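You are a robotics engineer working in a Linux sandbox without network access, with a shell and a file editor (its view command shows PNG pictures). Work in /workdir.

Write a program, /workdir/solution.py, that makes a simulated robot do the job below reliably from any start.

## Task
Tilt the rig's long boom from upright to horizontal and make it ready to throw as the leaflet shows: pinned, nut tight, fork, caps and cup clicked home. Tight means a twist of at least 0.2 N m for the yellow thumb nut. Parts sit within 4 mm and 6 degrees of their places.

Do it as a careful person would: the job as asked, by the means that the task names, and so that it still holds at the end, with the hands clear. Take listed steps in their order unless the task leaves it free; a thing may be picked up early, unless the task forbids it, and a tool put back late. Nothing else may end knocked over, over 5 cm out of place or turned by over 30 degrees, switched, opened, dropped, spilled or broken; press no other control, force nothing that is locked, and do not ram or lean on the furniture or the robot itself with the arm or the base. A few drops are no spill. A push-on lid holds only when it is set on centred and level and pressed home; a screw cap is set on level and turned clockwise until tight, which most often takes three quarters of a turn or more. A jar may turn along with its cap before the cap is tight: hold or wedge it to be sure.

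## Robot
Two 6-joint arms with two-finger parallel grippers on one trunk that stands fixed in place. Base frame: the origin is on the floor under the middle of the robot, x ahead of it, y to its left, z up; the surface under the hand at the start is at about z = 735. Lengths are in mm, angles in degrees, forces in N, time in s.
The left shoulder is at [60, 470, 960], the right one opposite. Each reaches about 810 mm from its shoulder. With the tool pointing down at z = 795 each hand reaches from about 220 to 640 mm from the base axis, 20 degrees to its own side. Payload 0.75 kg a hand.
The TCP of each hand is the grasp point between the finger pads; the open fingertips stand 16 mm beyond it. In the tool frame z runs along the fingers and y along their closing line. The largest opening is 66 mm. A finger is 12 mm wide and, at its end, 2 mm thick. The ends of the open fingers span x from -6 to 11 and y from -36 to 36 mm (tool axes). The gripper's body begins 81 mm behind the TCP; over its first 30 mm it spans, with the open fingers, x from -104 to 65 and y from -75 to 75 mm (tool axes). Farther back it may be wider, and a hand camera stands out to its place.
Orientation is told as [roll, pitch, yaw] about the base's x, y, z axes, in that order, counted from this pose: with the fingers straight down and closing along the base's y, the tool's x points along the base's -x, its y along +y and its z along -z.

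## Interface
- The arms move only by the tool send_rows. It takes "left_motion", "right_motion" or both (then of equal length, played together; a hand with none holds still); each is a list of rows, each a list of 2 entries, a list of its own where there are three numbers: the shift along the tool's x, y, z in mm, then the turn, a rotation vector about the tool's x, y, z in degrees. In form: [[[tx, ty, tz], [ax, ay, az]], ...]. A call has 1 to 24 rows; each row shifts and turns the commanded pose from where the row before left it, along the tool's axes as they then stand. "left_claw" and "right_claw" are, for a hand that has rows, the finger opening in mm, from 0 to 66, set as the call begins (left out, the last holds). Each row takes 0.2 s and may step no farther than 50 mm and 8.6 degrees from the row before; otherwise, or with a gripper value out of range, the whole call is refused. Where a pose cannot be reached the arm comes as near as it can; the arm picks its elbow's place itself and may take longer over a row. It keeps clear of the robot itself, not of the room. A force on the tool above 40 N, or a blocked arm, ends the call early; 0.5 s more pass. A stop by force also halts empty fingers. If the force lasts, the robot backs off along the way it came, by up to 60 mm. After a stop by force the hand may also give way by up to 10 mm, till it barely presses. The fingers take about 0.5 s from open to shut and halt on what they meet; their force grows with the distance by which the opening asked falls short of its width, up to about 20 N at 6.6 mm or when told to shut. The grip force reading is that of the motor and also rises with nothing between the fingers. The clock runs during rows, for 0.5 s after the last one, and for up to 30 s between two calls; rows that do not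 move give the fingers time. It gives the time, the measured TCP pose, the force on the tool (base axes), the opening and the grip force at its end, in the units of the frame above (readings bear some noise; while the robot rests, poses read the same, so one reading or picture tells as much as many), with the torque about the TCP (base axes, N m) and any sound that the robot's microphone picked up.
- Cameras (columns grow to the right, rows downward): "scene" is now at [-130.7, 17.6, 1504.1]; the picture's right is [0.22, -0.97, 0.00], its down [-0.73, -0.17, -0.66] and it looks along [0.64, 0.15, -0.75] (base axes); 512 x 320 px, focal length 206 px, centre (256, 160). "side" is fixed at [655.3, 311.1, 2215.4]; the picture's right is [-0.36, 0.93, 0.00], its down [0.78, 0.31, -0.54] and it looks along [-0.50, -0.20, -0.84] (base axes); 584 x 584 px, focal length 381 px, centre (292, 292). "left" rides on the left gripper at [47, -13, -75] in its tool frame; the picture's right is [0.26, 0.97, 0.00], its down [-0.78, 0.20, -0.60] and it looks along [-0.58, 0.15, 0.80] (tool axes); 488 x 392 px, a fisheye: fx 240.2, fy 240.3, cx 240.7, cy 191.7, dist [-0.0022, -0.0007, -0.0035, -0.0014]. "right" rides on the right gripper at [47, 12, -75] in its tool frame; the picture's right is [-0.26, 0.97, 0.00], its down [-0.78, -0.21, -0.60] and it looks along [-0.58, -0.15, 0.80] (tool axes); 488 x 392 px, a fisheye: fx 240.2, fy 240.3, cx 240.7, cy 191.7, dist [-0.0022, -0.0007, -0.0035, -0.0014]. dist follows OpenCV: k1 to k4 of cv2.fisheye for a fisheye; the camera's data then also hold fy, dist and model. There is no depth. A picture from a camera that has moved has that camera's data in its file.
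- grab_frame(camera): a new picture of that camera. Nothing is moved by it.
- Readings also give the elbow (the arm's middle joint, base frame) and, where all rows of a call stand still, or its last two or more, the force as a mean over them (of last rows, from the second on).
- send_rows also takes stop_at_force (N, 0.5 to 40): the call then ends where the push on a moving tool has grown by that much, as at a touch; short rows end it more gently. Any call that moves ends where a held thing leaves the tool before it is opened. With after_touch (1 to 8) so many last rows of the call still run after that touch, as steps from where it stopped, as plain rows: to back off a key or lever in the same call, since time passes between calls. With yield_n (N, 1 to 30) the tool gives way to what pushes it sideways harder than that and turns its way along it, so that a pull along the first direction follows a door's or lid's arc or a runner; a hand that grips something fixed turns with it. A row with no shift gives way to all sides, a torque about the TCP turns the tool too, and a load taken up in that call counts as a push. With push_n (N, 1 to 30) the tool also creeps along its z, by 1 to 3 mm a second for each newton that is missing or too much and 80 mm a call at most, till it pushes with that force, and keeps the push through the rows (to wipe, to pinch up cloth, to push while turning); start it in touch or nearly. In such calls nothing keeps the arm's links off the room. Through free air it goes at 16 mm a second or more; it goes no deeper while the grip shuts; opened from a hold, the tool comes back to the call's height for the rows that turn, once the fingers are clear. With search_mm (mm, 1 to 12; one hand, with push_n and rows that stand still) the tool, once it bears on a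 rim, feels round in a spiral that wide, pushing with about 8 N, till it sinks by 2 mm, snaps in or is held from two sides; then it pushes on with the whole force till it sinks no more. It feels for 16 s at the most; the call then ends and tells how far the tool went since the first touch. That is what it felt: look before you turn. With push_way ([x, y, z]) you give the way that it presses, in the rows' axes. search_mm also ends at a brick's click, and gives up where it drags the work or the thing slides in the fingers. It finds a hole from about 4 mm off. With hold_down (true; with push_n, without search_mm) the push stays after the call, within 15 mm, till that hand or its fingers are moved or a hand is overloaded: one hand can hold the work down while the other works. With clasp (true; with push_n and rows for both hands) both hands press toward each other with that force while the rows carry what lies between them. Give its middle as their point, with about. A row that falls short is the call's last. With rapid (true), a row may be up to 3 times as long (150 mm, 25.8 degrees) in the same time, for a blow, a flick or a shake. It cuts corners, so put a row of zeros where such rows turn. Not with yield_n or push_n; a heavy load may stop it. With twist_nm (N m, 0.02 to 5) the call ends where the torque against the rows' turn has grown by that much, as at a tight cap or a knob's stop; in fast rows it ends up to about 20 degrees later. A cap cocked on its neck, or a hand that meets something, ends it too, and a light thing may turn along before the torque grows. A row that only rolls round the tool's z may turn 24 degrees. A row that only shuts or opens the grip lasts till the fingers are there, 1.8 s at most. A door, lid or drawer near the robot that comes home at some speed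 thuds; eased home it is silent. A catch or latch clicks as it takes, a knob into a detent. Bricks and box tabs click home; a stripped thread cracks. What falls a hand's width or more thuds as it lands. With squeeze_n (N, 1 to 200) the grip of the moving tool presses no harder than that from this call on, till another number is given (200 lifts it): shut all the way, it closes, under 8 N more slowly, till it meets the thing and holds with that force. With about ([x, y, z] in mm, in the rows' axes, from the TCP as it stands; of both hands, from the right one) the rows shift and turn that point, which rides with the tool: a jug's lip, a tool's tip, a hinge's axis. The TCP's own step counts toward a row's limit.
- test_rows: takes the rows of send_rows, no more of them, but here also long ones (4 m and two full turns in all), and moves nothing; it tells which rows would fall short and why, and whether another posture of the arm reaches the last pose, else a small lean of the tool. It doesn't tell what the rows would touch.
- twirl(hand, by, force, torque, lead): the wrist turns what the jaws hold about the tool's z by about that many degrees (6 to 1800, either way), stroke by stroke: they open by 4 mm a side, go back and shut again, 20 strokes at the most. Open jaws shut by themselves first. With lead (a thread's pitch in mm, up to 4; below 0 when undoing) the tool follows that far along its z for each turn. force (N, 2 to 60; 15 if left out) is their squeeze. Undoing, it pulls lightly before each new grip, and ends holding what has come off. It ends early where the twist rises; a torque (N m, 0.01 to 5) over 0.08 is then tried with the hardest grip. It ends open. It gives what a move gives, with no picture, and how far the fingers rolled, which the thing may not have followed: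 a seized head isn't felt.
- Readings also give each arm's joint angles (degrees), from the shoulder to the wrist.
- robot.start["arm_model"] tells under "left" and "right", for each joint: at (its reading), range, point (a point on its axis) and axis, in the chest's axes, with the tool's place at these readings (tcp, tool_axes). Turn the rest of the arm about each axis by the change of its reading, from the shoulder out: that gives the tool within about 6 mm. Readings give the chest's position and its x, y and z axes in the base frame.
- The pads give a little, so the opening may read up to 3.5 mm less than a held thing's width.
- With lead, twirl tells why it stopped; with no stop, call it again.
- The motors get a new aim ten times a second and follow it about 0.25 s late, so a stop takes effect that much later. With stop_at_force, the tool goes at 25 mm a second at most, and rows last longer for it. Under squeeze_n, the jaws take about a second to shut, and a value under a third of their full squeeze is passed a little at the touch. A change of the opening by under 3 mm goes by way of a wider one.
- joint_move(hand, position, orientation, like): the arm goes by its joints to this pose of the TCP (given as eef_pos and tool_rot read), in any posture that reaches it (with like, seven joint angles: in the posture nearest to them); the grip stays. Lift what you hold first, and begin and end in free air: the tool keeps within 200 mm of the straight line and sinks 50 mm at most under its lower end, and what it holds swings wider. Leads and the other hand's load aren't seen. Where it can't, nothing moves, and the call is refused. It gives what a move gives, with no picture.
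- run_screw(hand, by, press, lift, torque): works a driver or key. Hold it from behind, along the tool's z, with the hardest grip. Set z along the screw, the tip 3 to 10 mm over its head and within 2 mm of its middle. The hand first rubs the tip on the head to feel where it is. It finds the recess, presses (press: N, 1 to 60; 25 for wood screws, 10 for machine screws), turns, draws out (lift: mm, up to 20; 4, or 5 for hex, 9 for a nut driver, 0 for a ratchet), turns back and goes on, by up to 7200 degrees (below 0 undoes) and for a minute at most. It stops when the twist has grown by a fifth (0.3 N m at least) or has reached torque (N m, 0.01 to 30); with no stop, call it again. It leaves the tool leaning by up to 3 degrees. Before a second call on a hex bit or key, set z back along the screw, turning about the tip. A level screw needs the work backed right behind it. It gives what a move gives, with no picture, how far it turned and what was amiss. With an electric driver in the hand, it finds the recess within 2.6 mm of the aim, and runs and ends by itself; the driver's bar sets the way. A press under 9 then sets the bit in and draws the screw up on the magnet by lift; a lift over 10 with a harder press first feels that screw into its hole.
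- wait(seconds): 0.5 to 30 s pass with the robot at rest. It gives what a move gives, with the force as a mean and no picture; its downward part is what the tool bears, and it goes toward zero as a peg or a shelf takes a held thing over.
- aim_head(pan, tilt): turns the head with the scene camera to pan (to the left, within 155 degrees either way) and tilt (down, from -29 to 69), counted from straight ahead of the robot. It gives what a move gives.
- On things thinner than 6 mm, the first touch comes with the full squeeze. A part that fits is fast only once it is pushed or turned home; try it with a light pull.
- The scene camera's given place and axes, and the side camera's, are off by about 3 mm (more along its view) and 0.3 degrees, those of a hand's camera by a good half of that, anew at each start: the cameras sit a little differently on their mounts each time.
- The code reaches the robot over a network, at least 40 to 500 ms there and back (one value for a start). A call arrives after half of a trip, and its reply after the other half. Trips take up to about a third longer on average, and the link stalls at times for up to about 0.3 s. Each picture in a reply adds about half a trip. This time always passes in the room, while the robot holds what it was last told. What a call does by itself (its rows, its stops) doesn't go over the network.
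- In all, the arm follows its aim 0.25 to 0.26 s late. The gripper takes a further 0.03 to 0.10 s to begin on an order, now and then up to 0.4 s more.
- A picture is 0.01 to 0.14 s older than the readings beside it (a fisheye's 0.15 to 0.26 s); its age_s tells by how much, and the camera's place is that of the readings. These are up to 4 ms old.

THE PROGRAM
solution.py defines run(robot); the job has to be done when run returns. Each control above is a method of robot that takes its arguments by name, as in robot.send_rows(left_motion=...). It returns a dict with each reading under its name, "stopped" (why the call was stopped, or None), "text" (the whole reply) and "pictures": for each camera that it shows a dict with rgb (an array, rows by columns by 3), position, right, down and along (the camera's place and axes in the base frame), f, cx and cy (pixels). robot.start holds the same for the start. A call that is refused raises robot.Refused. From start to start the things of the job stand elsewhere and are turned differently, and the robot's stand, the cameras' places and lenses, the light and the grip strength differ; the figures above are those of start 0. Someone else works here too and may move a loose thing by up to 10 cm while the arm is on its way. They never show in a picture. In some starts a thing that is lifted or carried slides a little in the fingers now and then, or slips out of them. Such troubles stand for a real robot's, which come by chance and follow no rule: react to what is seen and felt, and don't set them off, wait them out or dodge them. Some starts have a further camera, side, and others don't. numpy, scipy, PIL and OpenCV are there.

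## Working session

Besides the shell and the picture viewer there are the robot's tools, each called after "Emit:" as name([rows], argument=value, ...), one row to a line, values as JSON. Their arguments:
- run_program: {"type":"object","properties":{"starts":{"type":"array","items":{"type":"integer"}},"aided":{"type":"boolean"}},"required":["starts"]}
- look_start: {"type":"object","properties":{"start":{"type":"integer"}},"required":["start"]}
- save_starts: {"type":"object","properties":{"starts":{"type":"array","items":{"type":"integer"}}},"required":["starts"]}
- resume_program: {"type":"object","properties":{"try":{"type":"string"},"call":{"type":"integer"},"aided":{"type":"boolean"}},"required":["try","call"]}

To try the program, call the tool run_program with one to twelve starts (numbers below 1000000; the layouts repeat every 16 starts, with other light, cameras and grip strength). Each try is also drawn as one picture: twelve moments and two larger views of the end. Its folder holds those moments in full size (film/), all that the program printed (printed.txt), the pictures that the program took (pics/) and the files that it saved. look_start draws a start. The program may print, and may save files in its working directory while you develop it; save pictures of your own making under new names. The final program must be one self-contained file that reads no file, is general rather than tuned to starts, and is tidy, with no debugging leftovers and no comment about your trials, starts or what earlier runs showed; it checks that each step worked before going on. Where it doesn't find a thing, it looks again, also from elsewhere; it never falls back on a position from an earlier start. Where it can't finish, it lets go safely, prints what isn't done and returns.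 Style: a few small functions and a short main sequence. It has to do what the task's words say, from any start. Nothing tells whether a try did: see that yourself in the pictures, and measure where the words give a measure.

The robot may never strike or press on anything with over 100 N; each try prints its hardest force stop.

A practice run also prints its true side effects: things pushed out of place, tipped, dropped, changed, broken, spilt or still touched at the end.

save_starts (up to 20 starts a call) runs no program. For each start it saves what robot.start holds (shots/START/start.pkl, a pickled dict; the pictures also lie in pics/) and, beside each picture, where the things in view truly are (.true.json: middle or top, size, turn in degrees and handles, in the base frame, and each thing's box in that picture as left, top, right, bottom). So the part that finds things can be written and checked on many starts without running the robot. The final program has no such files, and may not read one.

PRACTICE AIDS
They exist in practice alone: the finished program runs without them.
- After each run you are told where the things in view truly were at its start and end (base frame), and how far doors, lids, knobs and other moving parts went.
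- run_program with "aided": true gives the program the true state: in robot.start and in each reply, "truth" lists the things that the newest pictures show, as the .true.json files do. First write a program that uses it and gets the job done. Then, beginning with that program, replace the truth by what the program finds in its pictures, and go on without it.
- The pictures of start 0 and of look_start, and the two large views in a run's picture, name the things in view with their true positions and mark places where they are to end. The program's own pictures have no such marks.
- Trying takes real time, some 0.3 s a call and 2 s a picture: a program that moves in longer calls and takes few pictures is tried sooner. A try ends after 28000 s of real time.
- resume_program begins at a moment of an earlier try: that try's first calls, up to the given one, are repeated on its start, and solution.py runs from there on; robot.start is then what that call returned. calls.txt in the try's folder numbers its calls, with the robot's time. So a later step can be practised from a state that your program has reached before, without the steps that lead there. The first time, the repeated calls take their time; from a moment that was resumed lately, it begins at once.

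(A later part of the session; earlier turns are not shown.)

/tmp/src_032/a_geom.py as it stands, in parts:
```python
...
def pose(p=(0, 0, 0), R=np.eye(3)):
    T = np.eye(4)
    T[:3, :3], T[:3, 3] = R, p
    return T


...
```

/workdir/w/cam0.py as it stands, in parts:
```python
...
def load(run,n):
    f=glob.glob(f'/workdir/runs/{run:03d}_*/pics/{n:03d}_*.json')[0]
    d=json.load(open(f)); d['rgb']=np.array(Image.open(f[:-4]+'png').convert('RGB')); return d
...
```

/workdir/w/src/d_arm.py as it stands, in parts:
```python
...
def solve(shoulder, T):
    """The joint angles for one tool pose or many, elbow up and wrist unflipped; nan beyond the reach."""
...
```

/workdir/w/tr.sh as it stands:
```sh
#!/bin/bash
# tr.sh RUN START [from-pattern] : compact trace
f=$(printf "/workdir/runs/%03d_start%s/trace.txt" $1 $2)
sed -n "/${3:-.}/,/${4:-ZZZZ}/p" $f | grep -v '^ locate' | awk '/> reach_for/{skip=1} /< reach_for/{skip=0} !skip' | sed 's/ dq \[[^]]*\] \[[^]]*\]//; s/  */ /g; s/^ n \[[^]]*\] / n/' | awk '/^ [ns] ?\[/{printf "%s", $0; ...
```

View /tmp/m.png

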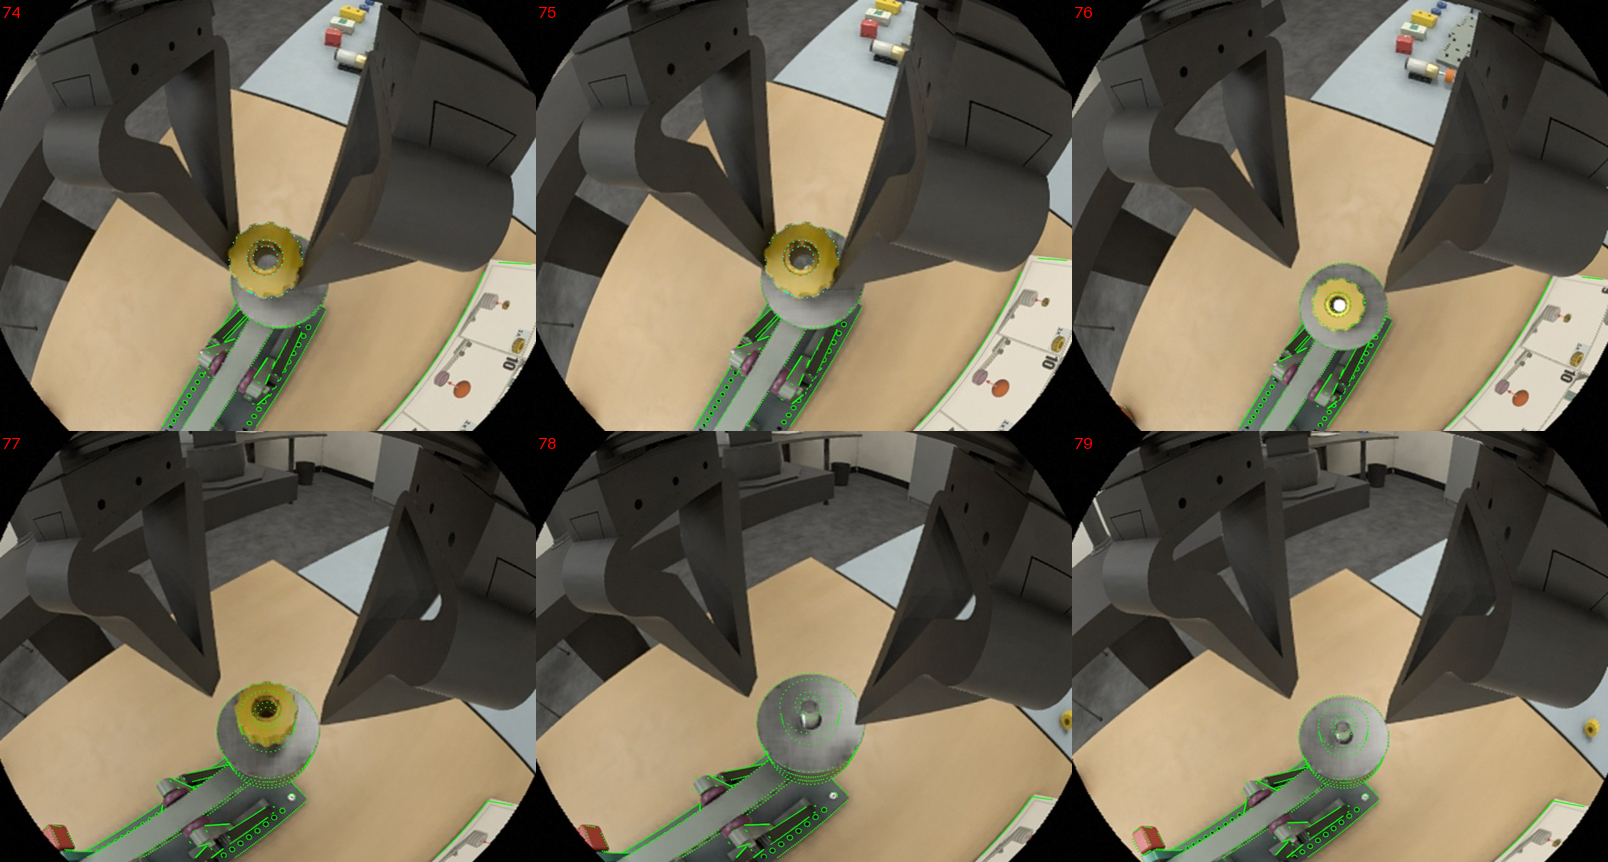

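```bash
cd /workdir; for s in 86 92 95 96 97 99 100 101 105; do echo "== $s"; W=900 w/tr.sh 33 $s '##### tighten' '== end' | grep 'relax\|wring\|glide 1.5\|^look' | awk '/^look/{printf "\n%s %s %s|", $6,$7,$8; next} /relax/{sub(/ o .*/,""); printf "%s", $0; next} /wring/{printf " W%s", $2; next} {sub(/rot.*/,""); printf "%s", $0}' ; echo; done | cut -c1-200
```

```text
== 86

-36. 44. 48.| relax [-0.2 0.1 0.2] [4.3, -2.6, 1.3] W0.05 glide 1.5 [0. 0. 2.4]  relax [-0.1 0. 0.1] [-8.6, 5.2, -6.7]
-36. 44. 48.| relax [-0.2 -0.1 0.3] [-5.3, 2.9, -5.5] W0.06 glide 1.5 [0. 0. 0.6]  relax [-0.2 -0. 0.2] [-9.5, 5.8, -8.4]
-36. 44. 49.| relax [ 0.1 0. -0. ] [12.2, -8.2, 5.9] W0.05 glide 1.5 [0. 0. 1.]  relax [-0.2 -0.6 0.8] [4.6, -2.2, -1.8]
-36. 44. 47.| relax [-0.1 0. 0.1] [-6.1, 3.3, -1.9] W0.07 glide 1.5 [0. 0.1 3.6]  relax [-0.2 -0.1 0.3] [-8.1, 4.9, -6.8]
-36. 44. 48.| relax [ 0.1 0.2 -0.4] [15.0, -9.5, 6.0] W0.07 glide 1.5 [0. 0. 1.5]  relax [-0.1 0. 0.1] [-8.2, 5.2, -2.8]
-36. 44. 48.| relax [ 0.1 -0. -0.1] [9.3, -5.9, 6.1] W0.08 glide 1.5 [0. 0. 2.5]  relax [-0.1 0.1 0. ] [-1.3, -0.4, -1.1]
-36. 44. 48.| relax [-0.1 0. 0.1] [6.9, -4.3, 2.6] W0.08 glide 1.5 [0. 0. 2.6]  relax [ 0.1 -0. -0.1] [9.1, -5.6, 3.5]
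-36. 44. 48.| relax [0. 0. 0.] [-3.1, 2.8, -0.6] W0.06 relax [ 0. 0. -0.] [7.9, -4.6, 5.0]
-36. 44. 48.| relax [ 0. -0.1 0.1] [8.8, -5.6, 7.4] W0.50 relax [-0.2 0. 0.1] [-8.0, 5.0, -6.3]
== 92

-36. 43. 49.| relax [-0.1 -0. 0.2] [4.3, -2.8, 3.9] W0.01 glide 1.5 [ 0. -0. -0.8]  relax [-0.3 -0.4 0. ] [2.6, -2.3, 0.3]
-36. 43. 50.| relax [ 0.1 -0. 0. ] [10.5, -6.1, 6.7] W0.04 glide 1.5 [-0. 0. 0.7]  relax [ 0.1 0. -0.1] [4.6, -2.8, 0.7]
-36. 43. 50.| relax [-0.2 0.1 0.2] [11.6, -9.1, 7.2] W0.04 glide 1.5 [-0. 0.1 4. ]  relax [-0.1 -0. 0.1] [1.7, -1.2, -1.0]
-36. 43. 50.| relax [-0.1 -0. 0.2] [0.9, -1.3, -0.9] W0.06 glide 1.5 [-0. 0. 1.6]  relax [-0.2 -0.1 0.3] [-4.1, 2.0, -6.9]
-36. 43. 50.| relax [-0.3 -0.1 0.4] [-4.7, 2.7, -5.7] W0.04 glide 1.5 [-0. 0. 0.4]  relax [-0.2 -0.1 0.4] [1.9, -2.1, -6.3]
-36. 43. 50.| relax [ 0. 0. -0.2] [8.9, -7.2, 2.2] W0.06 glide 1.5 [-0. 0. 1.1]  relax [-0. 0.1 0.1] [6.1, -4.8, 0.5]
-36. 43. 50.| relax [ 0. -0. 0.1] [8.7, -5.8, 5.8] W0.06 glide 1.5 [-0. 0.1 2.8]  relax [0. 0. 0.1] [4.5, -5.3, 2.3]
-36. 43. 50.| relax [-0.2 -0. 0.2] [-2.7, 0.1, 0.1] W0.07 glide 1.5 [-0. 0.1 5.1]  relax [-0.1 -0. 0.1] [0.1, -1.5, -0.8]
-36. 43. 50.| relax [-0. -0. 0.1] [2.5, -1.7, 1.9] W0.06 relax [-0. 0. -0.1] [-3.4, 3.3, -2.7]
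-36. 42. 50.| relax [-0.1 -0. 0.2] [-3.1, 1.8, -0.8] W0.45 relax [-0. 0.1 0. ] [2.7, -3.7, -0.9]
== 95

-26. 34. 66.| relax [ 0. -0.1 -0. ] [-3.1, 1.1, -2.3] W0.04 glide 1.5 [-0. 0. 1.2]  relax [-0. -0.2 0.2] [-6.4, 2.3, -8.5]
-26. 34. 66.| relax [ 0. -0.2 -0. ] [-4.1, 0.2, -3.1] W0.07 glide 1.5 [-0. 0. 2.8]  relax [-0.2 0.1 -0. ] [4.7, -2.1, -0.2]
-26. 34. 65.| relax [ 0. -0.2 0.2] [-3.7, 0.8, -4.6] W0.08 glide 1.5 [-0. 0. 1.6]  relax [-0.1 -0.2 0.5] [-7.7, 2.1, -10.3]
-26. 34. 65.| relax [-0. -0.1 0.2] [-1.7, 0.3, -0.2] W0.05 glide 1.5 [-0. 0. 2.9]  relax [-0.1 0. -0.1] [6.3, -3.6, 0.9]
-26. 34. 66.| relax [0. 0. 0.] [-1.9, 0.1, 0.7] W0.06 glide 1.5 [-0. 0.1 4. ]  relax [-0.2 -0. 0.1] [0.1, -0.5, -1.0]
-26. 35. 65.| relax [-0.1 -0.1 -0.1] [-3.4, 1.8, -1.6] W0.06 glide 1.5 [-0. 0. 1.]  relax [-0.1 0. -0. ] [1.3, -1.3, -2.3]
-26. 34. 65.| relax [-0. -0.1 -0.1] [4.1, -1.9, 3.4] W0.08 glide 1.5 [-0. 0. 2.3]  relax [-0. -0.1 0.1] [-6.3, 2.1, -3.6]
-26. 34. 65.| relax [-0. -0.1 0.1] [-7.9, 3.3, 1.3] W0.05 relax [ 0. 0. -0.1] [1.8, -1.1, 1.6]
-26. 34. 65.| relax [-0. -0.2 0.1] [-9.9, 3.8, -5.1] W0.43 relax [ 0.1 -0.1 -0.1] [-1.5, 0.6, -1.9]
== 96

-35. 44. 46.| relax [ 0. -0. 0.] [2.0, -1.8, 2.1] W0.05 glide 1.5 [ 0. -0. -0.]  relax [-0.2 -0.2 0.3] [-11.7, 8.4, -5.1]
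-35. 45. 46.| relax [-0.1 -0.1 0.1] [1.4, -2.1, -1.5] W0.05 glide 1.5 [-0. 0. 0.5]  relax [-0.1 0.1 -0.1] [5.1, -3.1, 0.8]
-35. 44. 46.| relax [-0.1 -0.1 0.1] [-1.5, 0.6, -0.2] W0.07 glide 1.5 [-0. 0. 2.3]  relax [-0.1 -0.1 0.1] [9.6, -5.7, 1.1]
-35. 44. 47.| relax [ 0. -0. 0.] [2.3, -1.8, 1.9] W0.04 glide 1.5 [-0. 0. 0.9]  relax [-0.1 -0. 0.1] [5.3, -3.8, 0.3]
-35. 44. 47.| relax [-0.1 -0.1 0.2] [-5.6, 4.4, -2.5] W0.04 glide 1.5 [-0. 0. 1.4]  relax [-0.2 -0.2 0.2] [1.7, -0.3, -1.6]
-35. 44. 47.| relax [-0.1 -0.1 0.1] [3.0, -2.0, 2.2] W0.07 glide 1.5 [-0. 0. 2.6]  relax [-0.3 -0.1 0.4] [-12.5, 8.2, -9.0]
-35. 44. 47.| relax [-0.1 -0.1 0.1] [0.3, -0.1, 0.0] W0.01 glide 1.5 [-0. 0. 2.1]  relax [-0.1 -0.1 -0. ] [0.1, 0.0, -0.2]
-35. 44. 47.| relax [ 0.1 -0.2 0. ] [7.9, -6.0, 5.5] W0.03 relax [-0. 0.1 -0.1] [8.1, -5.7, 5.8]
-35. 44. 48.| relax [ 0. -0. 0.1] [3.8, -2.7, 1.7] W0.48 relax [-0.2 -1. 1.3] [-11.9, 6.7, -10.2]
== 97

-35. 47. 43.| relax [ 0. 0.1 -0.1] [-1.7, 0.9, 0.9] W0.05 glide 1.5 [-0. 0. 0.8]  relax [ 0. -0.1 -0. ] [-3.4, 2.2, 0.0]
-35. 47. 42.| relax [-0.1 -0.1 0.1] [1.5, -1.7, -0.3] W0.04 glide 1.5 [-0. 0. 2.]  relax [-0.1 -0. -0.1] [7.4, -4.7, 2.8]
-35. 47. 42.| relax [-0. -0.1 0.1] [-3.7, 2.6, -1.6] W0.08 glide 1.5 [-0. 0. 1.9]  relax [-0.1 -0.2 0.2] [-10.0, 5.9, -5.4]
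-35. 47. 42.| relax [ 0. -0.2 0.2] [-14.3, 8.4, -7.1] W0.07 glide 1.5 [-0. 0. 1.]  relax [-0.1 -0.1 0.2] [-5.5, 3.4, -3.9]
-35. 47. 42.| relax [0. 0. 0.] [6.8, -4.2, 2.2] W0.09 glide 1.5 [-0. 0. 2.2]  relax [ 0.1 0.2 -0.4] [11.9, -7.5, 5.6]
-35. 47. 43.| relax [ 0. -0. 0.1] [0.7, -1.7, 3.3] W0.06 glide 1.5 [-0. 0. 1.]  relax [-0.1 0. 0.2] [-1.3, 2.0, -3.7]
-35. 47. 42.| relax [-0. -0.2 0.1] [-10.7, 5.7, -5.2] W0.08 glide 1.5 [-0. 0. 2.8]  relax [-0. -0. -0.1] [-6.1, 3.1, -7.7]
-35. 46. 43.| relax [-0.1 -0. 0.3] [-13.5, 7.4, -5.4] W0.06 relax [0. 0.1 0. ] [6.4, -3.6, 3.7]
-35. 47. 42.| relax [ 0. 0.1 -0.2] [10.9, -8.3, 8.0] W0.50 relax [-0.2 -0.7 1.5] [-12.6, 8.0, -8.7]
== 99

-23. 18. 92.| relax [0. 0. 0.1] [-3.1, 0.3, 0.1] W0.01 glide 1.5 [0. 0. 1.7]  relax [-0. -0. 0.] [-2.2, 0.1, -3.3]
-23. 17. 93.| relax [-0.1 0. 0.1] [2.3, -0.2, 1.9] W0.03 glide 1.5 [0. 0. 1.5]  relax [-0. 0. 0.] [0.2, -0.4, -2.3]
-24. 18. 92.| relax [0. 0. 0.] [0.3, 1.1, 0.5] W0.04 glide 1.5 [0. 0. 1.8]  relax [-0.1 -0.1 0.1] [1.8, -1.1, 0.4]
-23. 18. 92.| relax [-0.1 0.1 0. ] [5.3, -2.4, 3.2] W0.02 glide 1.5 [0. 0. 1.6]  relax [-0.1 -0.1 0.1] [-2.4, -1.3, -3.2]
-23. 18. 92.| relax [-0.1 0. 0.1] [3.0, -1.2, 0.7] W0.04 glide 1.5 [0. 0. 0.9]  relax [ 0. -0. -0.] [-1.6, 0.1, -3.5]
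-23. 18. 92.| relax [0. 0. 0.] [0.4, -0.7, 0.2] W0.07 glide 1.5 [0. 0. 1.1]  relax [-0.1 0. 0.1] [1.3, -0.8, -3.7]
-23. 18. 92.| relax [0. 0. 0.1] [-0.3, -0.1, -0.9] W0.05 glide 1.5 [0. 0. 2.3]  relax [0. 0.1 0.1] [2.9, -1.9, -1.9]
-23. 18. 92.| relax [-0. -0. -0.] [-2.9, 0.6, 1.0] W0.05 relax [0.1 0. 0. ] [-1.5, 1.1, -3.7]
-24. 18. 92.| relax [0. 0. 0.1] [-0.5, 0.6, -0.5] W0.39 relax [-0. 0. 0.] [0.4, 0.1, -4.4]
== 100

-34. 27. 77.| relax [0.2 0.2 0. ] [0.9, -1.5, 2.8] W0.06 glide 1.5 [0. 0. 2.7]  relax [-0.1 0. -0. ] [4.4, -1.9, 0.8]
-33. 27. 78.| relax [0.1 0.2 0. ] [0.4, -1.2, 1.6] W0.08 glide 1.5 [0. 0. 2.5]  relax [0. 0. 0.2] [3.5, -3.8, 0.0]
-33. 27. 78.| relax [0. 0.1 0. ] [1.8, -1.7, 3.3] W0.05 glide 1.5 [0. 0. 1.6]  relax [-0.1 0. 0.1] [-2.8, 1.1, -3.2]
-33. 27. 78.| relax [ 0. -0. 0.1] [-3.6, -0.3, -0.4] W0.06 glide 1.5 [0. 0. 1.7]  relax [-0. 0. -0.1] [2.5, -3.4, 0.9]
-33. 27. 78.| relax [-0.1 0. 0.1] [-2.4, 0.1, -0.2] W0.06 glide 1.5 [0. 0. 1.3]  relax [ 0. 0. -0.] [-1.0, 0.1, -2.7]
-33. 27. 78.| relax [-0.1 0. 0.2] [0.4, -1.8, -0.6] W0.05 glide 1.5 [0. 0. 2.6]  relax [-0.1 -0.1 0.1] [-2.9, 2.1, -5.9]
-33. 27. 78.| relax [-0.1 0. 0. ] [0.6, -0.5, 1.6] W0.06 glide 1.5 [0. 0. 1.5]  relax [-0.1 -0.1 0.1] [-0.2, 0.7, -4.4]
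-33. 27. 77.| relax [-0. 0.1 0. ] [3.2, -3.5, 2.4] W0.03 relax [-0.1 0. -0. ] [-0.2, -0.1, 0.4]
-33. 27. 77.| relax [ 0. -0. 0.1] [0.5, -1.2, 1.3] W0.44 relax [0. 0.1 0.1] [4.2, -2.9, -0.9]
== 101

-24. 45. 45.| relax [-0.1 0. 0.1] [-10.0, 3.4, -4.1] W0.04 glide 1.5 [-0. 0. 3.3]  relax [-0. -0.2 0.3] [-9.9, 4.8, -7.1]
-24. 45. 46.| relax [-0.1 0.1 -0.1] [4.6, -2.1, 0.1] W0.03 glide 1.5 [-0. 0. 0.6]  relax [-0. -0.2 0.3] [-10.5, 4.6, -5.7]
-24. 46. 46.| relax [0. 0.1 0. ] [10.4, -4.4, 2.5] W0.09 glide 1.5 [-0. 0. 0.4]  relax [-0. -0.1 0.3] [-6.2, 2.8, -0.5]
-24. 45. 46.| relax [0. 0. 0.] [0.7, -0.9, 0.9] W0.02 glide 1.5 [-0. 0. 2.1]  relax [-0. -0.2 0.2] [-9.2, 2.7, -6.7]
-24. 45. 46.| relax [-0.1 -0. 0.1] [4.5, -1.8, 0.4] W0.08 glide 1.5 [-0. 0.1 6.1]  relax [-0. -0.1 0.1] [2.8, -1.7, -3.4]
-24. 45. 46.| relax [-0.1 0.1 -0.1] [1.8, -0.2, -0.2] W0.09 glide 1.5 [-0. 0. 0.3]  relax [-0.1 -0.1 0.2] [8.9, -4.5, 0.4]
-24. 45. 46.| relax [-0. -0.1 0.3] [-10.2, 3.2, -4.9] W0.06 glide 1.5 [-0. 0. 2.3]  relax [-0.1 0.1 -0. ] [11.4, -5.7, 4.2]
-24. 45. 45.| relax [-0.1 -0.1 -0. ] [6.9, -2.6, 2.6] W0.08 relax [ 0.1 0.2 -0.3] [4.7, -2.5, -2.8]
-24. 45. 45.| relax [-0.1 -0. -0.1] [-5.9, 1.9, -3.1] W0.40 relax [-0.1 -0.1 0.1] [-9.7, 4.8, -7.5]
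== 105

-27. 32. 69.| relax [ 0.2 0.3 -0. ] [5.1, -1.6, 3.1] W0.05 glide 1.5 [0. 0. 2.5]  relax [-0. -0.1 0. ] [-0.6, 0.0, -1.9]
-28. 32. 68.| relax [0. 0. 0.] [3.2, -1.5, 4.0] W0.10 glide 1.5 [0. 0. 2.1]  relax [-0.1 -0. 0. ] [7.8, -4.8, 0.5]
-27. 32. 69.| relax [-0.1 0. -0.1] [3.3, -2.4, 2.7] W0.08 glide 1.5 [0. 0. 1.5]  relax [-0.1 -0.1 0.1] [-0.4, -1.1, 0.3]
-28. 32. 69.| relax [-0.1 -0.1 0. ] [-2.8, 1.4, -0.4] W0.09 glide 1.5 [0. 0. 1.1]  relax [ 0. -0.1 0.1] [-0.9, -0.1, -1.5]
-27. 32. 69.| relax [ 0.1 0. -0.1] [6.6, -2.1, 1.1] W0.09 glide 1.5 [0. 0.1 3.3]  relax [-0. 0. -0.] [2.5, -1.9, -1.0]
-27. 32. 69.| relax [-0.1 -0. 0. ] [4.8, -1.7, 2.9] W0.06 glide 1.5 [0. 0. 0.7]  relax [ 0.1 -0. -0.1] [1.6, -0.1, -1.1]
-27. 33. 68.| relax [0. 0. 0.] [-4.4, 2.8, -0.4] W0.04 glide 1.5 [0. 0. 0.5]  relax [-0.1 -0. 0. ] [2.8, -1.1, -1.6]
-28. 33. 68.| relax [-0.1 -0. 0. ] [0.6, -0.2, -1.1] W0.06 relax [ 0.1 0. -0. ] [-0.2, -0.9, 0.2]
-28. 33. 68.| relax [-0.1 -0. 0. ] [6.1, -3.3, 3.6] W0.53 relax [-0.1 0.2 -0.2] [7.9, -4.0, 3.7]
```

```bash
cd /workdir/w; cat dev.py | head -50; cat > /tmp/x.py <<'E'
import sys; sys.path[:0]=['/workdir/w','/workdir/w/src']
import pickle,numpy as np
np.set_printoptions(suppress=True,linewidth=200,precision=2)
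from h_work import *
L=pickle.load(open('/workdir/runs/033_start98/log.pkl','rb'))
sh=np.array([60,470.,960])
for i in range(632,662):
    c,k,r=L[i][:3]
    if 'left_eef_pos' not in r: continue
    T=pose(r['left_eef_pos'],Rotation.from_euler('xyz',r['left_tool_rot'],degrees=True).as_matrix()@DOWN)
    print(i,c[:9],len(k.get('left_motion',[])),k.get('left_claw',''),np.array(r['left_eef_pos']),np.array(r['left_joint angles'])[[0,1,3,4,5,6]],solve(sh,T)[:3].round(1),r['left_wrist_force'], np.round(k.get('position',[]),1))
E
python - < /tmp/x.py
```

```text
import numpy as np, cv2, os, sys, time, pickle
from scipy.spatial.transform import Rotation as Rot
np.set_printoptions(precision=1, suppress=True, linewidth=160)
R0 = np.diag([-1., 1., -1.])
def rpy(r, p, y): return Rot.from_euler('xyz', [r, p, y], degrees=True).as_matrix() @ R0
def torpy(R): return Rot.from_matrix(R @ R0.T).as_euler('xyz', degrees=True)
def rv(v): return Rot.from_rotvec(v, degrees=True).as_matrix()
def aim(az, tilt, spin=0):
    "tool leaning by tilt toward azimuth az, spun about its own z"
    return rpy(0, -tilt, az) @ rv([0, 0, spin])
class Log:
    def __init__(s, robot):
        s.robot = robot; s.start = robot.start; s.log = [('start', {}, robot.start)]; s.last = robot.start
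        s.Refused = robot.Refused
    def __getattr__(s, n):
        f = getattr(s.robot, n)
        def g(**k):
            t=time.time(); r = f(**k); r['wall']=time.time()-t
            if 't' in r: s.last = r
            else: r['state'] = {a: b for a, b in s.last.items() if a != 'pictures'}
            kept = dict(r)
            if r.get('pictures'):
                file = 'shot%04d.pkl' % len(s.log)
                if n == 'grab_frame': pickle.dump(r['pictures'], open(file, 'wb'))
                kept['pictures'] = file
            s.log.append((n, k, kept)); return r
        return g
    def save(s): pickle.dump(s.log, open('log.pkl', 'wb'))
class Hand:
    def __init__(s, robot, side):
        s.robot, s.side = robot, side
        s.take(robot.start); s.cp, s.cR = s.p.copy(), s.R.copy()
    def take(s, r):
        s.r = r
        s.p = np.array(r[s.side + '_eef_pos']); s.R = rpy(*r[s.side + '_tool_rot'])
    def rows(s, p, R, step=40, ang=7.5):
        d = np.array(p, float) - s.cp
        rv = Rot.from_matrix(s.cR.T @ R).as_rotvec(degrees=True)
        n = int(max(1, np.ceil(np.linalg.norm(d) / step), np.ceil(np.linalg.norm(rv) / ang)))
        dR = Rot.from_rotvec(rv / n, degrees=True).as_matrix()
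        out = []; C = s.cR
        for i in range(n):
            out.append([(C.T @ d / n).tolist(), (rv / n).tolist()]); C = C @ dR
        return out
    def go(s, p, R=None, claw=None, step=40, still=0, **kw):
        R = s.cR if R is None else R
        rows = s.rows(p, R, step) + [[[0,0,0],[0,0,0]]]*still
        for i in range(0, len(rows), 24):
            a = {s.side + '_motion': rows[i:i + 24]}
            if claw is not None: a[s.side + '_claw'] = claw
633 send_rows 9 42.0 [557.4 194.8 922.8] [ 29.6  50.7  35.8  -1.8  93.8 150. ] [-29.6  50.8  35.5] [-15.2, 8.3, -2.8] []
634 joint_mov 0  [558.2 194.4 923. ] [ 29.6  51.1  34.9  -1.8  94.2 150. ] [-29.6  51.2  34.8] [-15.7, 8.8, -3.6] [559.5 191.5 931.5]
635 wait 0  [558.3 194.2 923.2] [ 29.6  51.1  34.8  -1.8  94.2 150. ] [-29.6  51.1  34.9] [-14.0, 8.4, -2.4] []
637 send_rows 4  [558.3 191.9 916.9] [ 29.7  50.4  37.4  -1.5  91.7 149.9] [-29.7  50.5  37.2] [17.8, -9.2, 2.2] []
638 send_rows 5  [558.1 192.3 906.6] [ 29.7  50.5  39.2  -1.6  90.  149.7] [-29.7  50.5  39.2] [3.2, -2.3, 3.2] []
639 send_rows 2  [558.1 192.7 900.2] [ 29.7  51.1  39.3  -1.7  89.8 149.5] [-29.7  51.1  39.3] [-9.1, 4.5, -0.3] []
640 send_rows 5 0.0 [558.3 192.9 899.9] [ 29.7  51.1  39.4  -1.7  89.7 149.5] [-29.7  51.   39.5] [6.4, -3.7, 8.8] []
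641 send_rows 3  [558.2 192.7 900.2] [ 29.7  51.1  39.3  -1.6  89.8 149.5] [-29.7  51.1  39.3] [-10.9, 6.3, -5.2] []
642 send_rows 2  [558.1 192.8 900.3] [ 29.7  51.1  39.2  -1.7  89.8 146.9] [-29.7  51.1  39.4] [-5.1, 2.9, -2.0] []
643 send_rows 2  [558.3 192.5 901.7] [ 29.7  51.2  38.9  -1.6  90.1 143.9] [-29.7  51.3  38.7] [-12.5, 7.7, -1.8] []
644 send_rows 24  [560.3 189.1 903.1] [ 29.8  51.2  38.5  -1.5  89.5 -38.5] [-29.8  51.2  38.6] [5.6, -3.9, 0.3] []
645 send_rows 14  [557.7 190.4 901.8] [  29.8   51.2   38.7   -1.5   90.1 -149.4] [-29.8  51.2  38.9] [-4.3, 3.0, -0.3] []
646 send_rows 3  [559.4 189.3 907. ] [  29.8   51.3   37.7   -1.5   90.5 -149.5] [-29.9  51.2  37.9] [7.6, -4.3, 1.6] []
647 send_rows 4 40.7 [559.6 189.1 905.9] [  29.8   51.3   38.    -1.5   90.2 -149.5] [-29.9  51.3  37.9] [7.2, -3.7, 1.9] []
648 send_rows 9  [559.6 188.9 927.9] [  29.8   52.6   31.2   -1.4   96.1 -149.4] [-29.8  52.6  31.1] [-15.8, 8.5, -3.6] []
649 joint_mov 0  [559.7 188.8 928. ] [  29.8   52.6   31.1   -1.4   96.1 -149.4] [-29.9  52.6  31.2] [-14.8, 7.8, -3.2] [561.2 188.2 935.8]
650 send_rows 24 42.0 [630.8 286.7 981.5] [18.6 51.1 24.3 -2.3 93.6 -5.8] [-18.6  51.   24.6] [5.1, -1.0, 3.3] []
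651 send_rows 23 42.0 [557.6 191.  914.2] [ 29.7  52.1  34.7  -1.3  93.9 149.9] [-29.7  52.2  34.6] [10.4, -5.7, 3.2] []
652 joint_mov 0  [557.2 191.1 914.5] [ 29.8  52.2  34.6  -1.4  94.1 149.9] [-29.8  52.4  34.2] [-10.8, 6.7, -3.2] [559.  189.2 930.9]
653 wait 0  [557.  191.2 914.9] [ 29.8  52.2  34.5  -1.4  94.2 149.9] [-29.8  52.   34.7] [-9.8, 5.5, -2.4] []
654 wait 0  [557.1 191.  915.2] [ 29.8  52.2  34.4  -1.4  94.2 149.9] [-29.8  52.1  34.5] [-7.3, 4.7, -2.3] []
655 wait 0  [557.2 190.9 915.4] [ 29.8  52.2  34.4  -1.4  94.2 149.9] [-29.8  52.1  34.6] [-6.3, 3.2, -2.4] []
657 send_rows 4  [559.9 191.6 922.4] [ 29.8  50.9  35.4  -1.9  93.  149.9] [-29.8  51.   35.4] [12.9, -8.0, 0.7] []
658 send_rows 5  [559.8 191.1 904.7] [ 29.7  51.4  38.   -1.5  90.4 149.9] [-29.7  51.4  37.8] [0.3, -0.3, 2.0] []
659 send_rows 2  [559.7 191.3 904.2] [ 29.7  51.4  38.   -1.5  90.4 149.9] [-29.7  51.4  38.1] [-0.7, 1.0, 2.9] []
660 send_rows 2  [558.4 192.3 900.2] [ 29.6  51.4  38.8  -1.5  90.1 149.9] [-29.7  51.3  38.9] [4.8, -3.7, 2.4] []
661 send_rows 5 0.0 [558.6 192.4 899.7] [ 29.6  51.4  38.9  -1.5  90.  149.9] [-29.6  51.4  38.9] [6.3, -3.5, 5.5] []
```

```bash
cd /workdir/w; cat > /tmp/x.py <<'E'
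import sys; sys.path[:0]=['/workdir/w','/workdir/w/src']
import pickle,numpy as np,os
np.set_printoptions(suppress=True,linewidth=200,precision=2)
for n in range(66,80):
    f=f'/workdir/runs/033_start98/cp_v{n}.pkl'
    if os.path.exists(f):
        st=pickle.load(open(f,'rb')); d=st['arms'][0][0]; print(n,d['a'].round()[:3],d['trim'][0],d['trim'][1])
for s in (86,92,95,96,97,99,100,101,105):
    st=pickle.load(open(f'/workdir/runs/033_start{s}/cp_tighten.pkl','rb')); d=st['arms'][0][0]; print(s,d['a'].round()[:3],d['trim'][0],d['trim'][1])
E
python - < /tmp/x.py; sed -n '/##### mount nut/,/== end False/p' ../runs/033_start98/trace.txt | grep ' mv \|relax\|anchor' | sed 's/  */ /g' | cut -c1-190 | tail -28
```

```text
66 [-44.  36.  91.] [-0.04 -0.16 -0.35  0.01 -0.26  0.03] [-0.01  0.22  0.44  0.09 -0.18  0.07]
67 [-43.  39.  90.] [-0.04 -0.16 -0.07  0.01  0.    0.04] [-0.03  0.05  0.44  0.06 -0.18  0.07]
68 [-26.  39.  58.] [-0.04 -0.11  0.08 -0.    0.   -0.22] [-0.09  0.21  0.44  0.24 -0.07  0.29]
69 [-25.  39.  62.] [-0.04  0.03  0.08  0.16  0.03 -0.22] [-0.1   0.03  0.01  0.24 -0.07  0.11]
70 [-23.  37.  63.] [-0.04  0.03  0.08  0.16  0.03 -0.22] [-0.1   0.03  0.01  0.24 -0.07  0.11]
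71 [-45.  34.  77.] [-0.01  0.03  0.08  0.16  0.03 -0.22] [-0.1   0.03 -0.49  0.11 -0.07  0.02]
72 [-46.  46.  70.] [ 0.01  0.03  0.3   0.03  0.03 -0.1 ] [-0.1  -0.04 -0.49  0.11 -0.25  0.02]
73 [-47.  47.  73.] [ 0.02  0.03  0.3  -0.12  0.17 -0.18] [-0.1   0.09 -0.35  0.11 -0.25  0.02]
74 [-25.  39.  59.] [ 0.02  0.03  0.3  -0.    0.22 -0.09] [-0.1   0.15 -0.33  0.11 -0.06  0.02]
75 [-25.  38.  61.] [ 0.02  0.28  0.3  -0.14  0.09 -0.09] [ 0.    0.3  -0.43  0.11 -0.06  0.04]
76 [-24.  36.  60.] [ 0.02  0.28  0.3  -0.14  0.09 -0.09] [ 0.    0.3  -0.43  0.11 -0.06  0.04]
77 [-30.  51.  35.] [-0.04  0.28 -0.62 -0.14  0.09 -0.02] [ 0.    0.54 -0.43  0.04  0.32  0.04]
78 [-30.  52.  35.] [-0.04  0.28 -0.62 -0.14  0.67 -0.  ] [ 0.    0.76 -1.5   0.04  0.32  0.04]
79 [-30.  54.  25.] [-0.04  0.36 -0.62 -0.14  0.42 -0.  ] [ 0.    0.76 -0.7  -0.05  0.32  0.04]
86 [-36.  44.  48.] [ 0.04 -0.11 -0.23  0.08 -0.21 -0.03] [-0.06  0.14  0.21 -0.06 -0.09  0.05]
92 [-36.  43.  49.] [ 0.06 -0.11  0.07 -0.18  0.03  0.02] [-0.02  0.3  -0.26 -0.02 -0.21 -0.  ]
95 [-26.  35.  64.] [ 0.16 -0.01 -0.07 -0.03  0.09 -0.05] [-0.04  0.29 -0.08 -0.01 -0.14 -0.07]
96 [-34.  44.  47.] [-0.06 -0.01 -0.35  0.03  0.14  0.12] [-0.04  0.19 -0.14 -0.07 -0.02  0.04]
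97 [-35.  46.  43.] [ 0.11  0.1  -0.35 -0.11  0.15  0.02] [ 0.02  0.19 -0.28 -0.19 -0.13  0.05]
99 [-23.  18.  92.] [ 0.04 -0.25  0.09  0.04 -0.03  0.04] [ 0.02  0.05  0.03 -0.05 -0.05 -0.16]
100 [-33.  27.  78.] [ 0.08 -0.05 -0.03  0.14  0.   -0.29] [ 0.04 -0.01  0.09  0.17 -0.07  0.02]
101 [-24.  45.  46.] [ 0.03  0.15  0.16 -0.08  0.12  0.05] [-0.03  0.06 -0.21  0.25  0.02  0.04]
105 [-27.  32.  69.] [ 0.03 -0.03  0.17 -0.02 -0.09  0.11] [ 0.02  0.21  0.13 -0.08  0.07  0.01]
 mv [ 334.9 -107.6 -120.1] miss [ 3.1 2.3 -1.9] dq [ 0.24 0.65 -0.76 0.16 0.15 -0.08] [-1 1 -1 -1 -1 1] F [-8.3, 0.9, 0.9] o 66.0
 anchor [ 0.5 0. -1.6] 
 mv [-128.6 -128.7 -47.3] miss [-2.9 -2.3 1.9] dq [-0.35 -0.25 -0.02 -0.13 0.62 -0.51] [-1 -1 1 1 1 1] F [9.4, -5.0, -2.7] o 66.0
 anchor [-1.6 -1.9 0.7] 
 mv [ -52.3 -175.9 41.1] miss [ 0.1 1.4 -3.1] dq [ 0.09 0.18 0.28 0.06 -0.22 -0.1 ] [-1 1 -1 -1 1 -1] F [-7.9, 8.7, -0.7] o 66.0
 anchor [-0.4 -2.2 -0.5] 
 mv [ 18.4 74.5 -29. ] miss [-1.4 -0.3 1.3] dq [-0.04 0.08 -0.36 -0.23 0.74 0.05] [ 1 1 -1 1 1 -1] F [-6.4, 4.9, 0.4] o 66.0
 anchor [ 0.2 0.9 -0.6] 
 mv [143. 147.1 14.5] miss [-0.4 -1. 0.8] dq [-0.12 -0.2 0.23 0.01 -0.15 0.34] [ 1 1 -1 1 1 1] F [-15.5, 4.9, -1.2] o 66.0
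 anchor [ 0.2 0.3 -0.2] 
 mv [ -55.7 -265.5 66.5] miss [-0.6 2.3 -3.3] dq [ 0.14 -0.35 1.21 -0.1 -0.65 0.07] [-1 -1 1 -1 -1 -1] F [11.6, -10.5, 1.4] o 66.0
 anchor [-2.1 1.3 -3.8] 
 mv [100.2 245.6 -96.3] miss [7.8 0. 6.9] dq [ 0.24 0.55 -2.29 -0.07 0.71 0.2 ] [-1 1 1 -1 1 1] F [-4.0, 1.1, 1.2] o 66.0
 anchor [-1.3 0.1 -3.3] 
 mv [-247.7 -265.6 94.8] miss [ 2.7 -0.2 5.2] dq [ 0.26 -0.69 0.26 -0.1 -0.53 -0.05] [-1 1 1 -1 1 -1] F [-4.7, 7.4, -0.9] o 66.0
 anchor [-0.3 0.3 0. ] 
 mv [-14.4 331.6 -46.9] miss [-5. 4.3 -4.5] dq [ 0.34 0.08 0.89 -0.03 -0.04 0.24] [ 1 -1 1 1 -1 1] F [5.8, -3.7, -0.5] o 66.0
 anchor [ 0.1 2.4 -0.7] 
 mv [-88.6 150.7 136.4] miss [ 3.1 3. -0.3] dq [ 0.78 0.63 -0.39 -0.11 -0.33 0.99] [ 1 -1 -1 -1 1 -1] F [-0.3, -0.9, -5.4] o 66.0
 anchor [0.4 2.9 1.4] 
 mv [ 358.1 214.7 -177. ] miss [-0.3 0.7 -3.2] dq [ 0. 0.05 0.62 0.36 -0.83 -0. ] [ 1 1 -1 1 -1 -1] F [-14.0, -2.9, 1.4] o 66.0
 anchor [ 1.1 0.7 -1.9] 
 mv [-210.6 0.7 64.6] miss [-0.8 -1.7 -1.9] dq [-0.17 0.2 0.12 0.02 0.14 -0.03] [ 1 -1 1 -1 -1 1] F [9.9, 3.4, -2.8] o 66.0
 anchor [-0.2 0. -0.1] 
 mv [ 49.8 242.3 -64.5] miss [-0.4 0.6 -0.1] dq [ 0.13 -0.02 0.09 -0.26 -0.17 0.22] [ 1 1 -1 -1 -1 1] F [-7.7, -9.2, 1.2] o 66.0
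 anchor [ 0.8 1.6 -0.9] 
 mv [ 155.4 -133.4 100.8] miss [1.8 2.8 0.8] dq [ 0.13 0.8 -1.6 0.06 0.66 -0.08] [-1 1 -1 1 1 -1] F [-15.8, -7.3, -3.2] o 66.0
 anchor [ 3.7 0.9 -0.4] 
```

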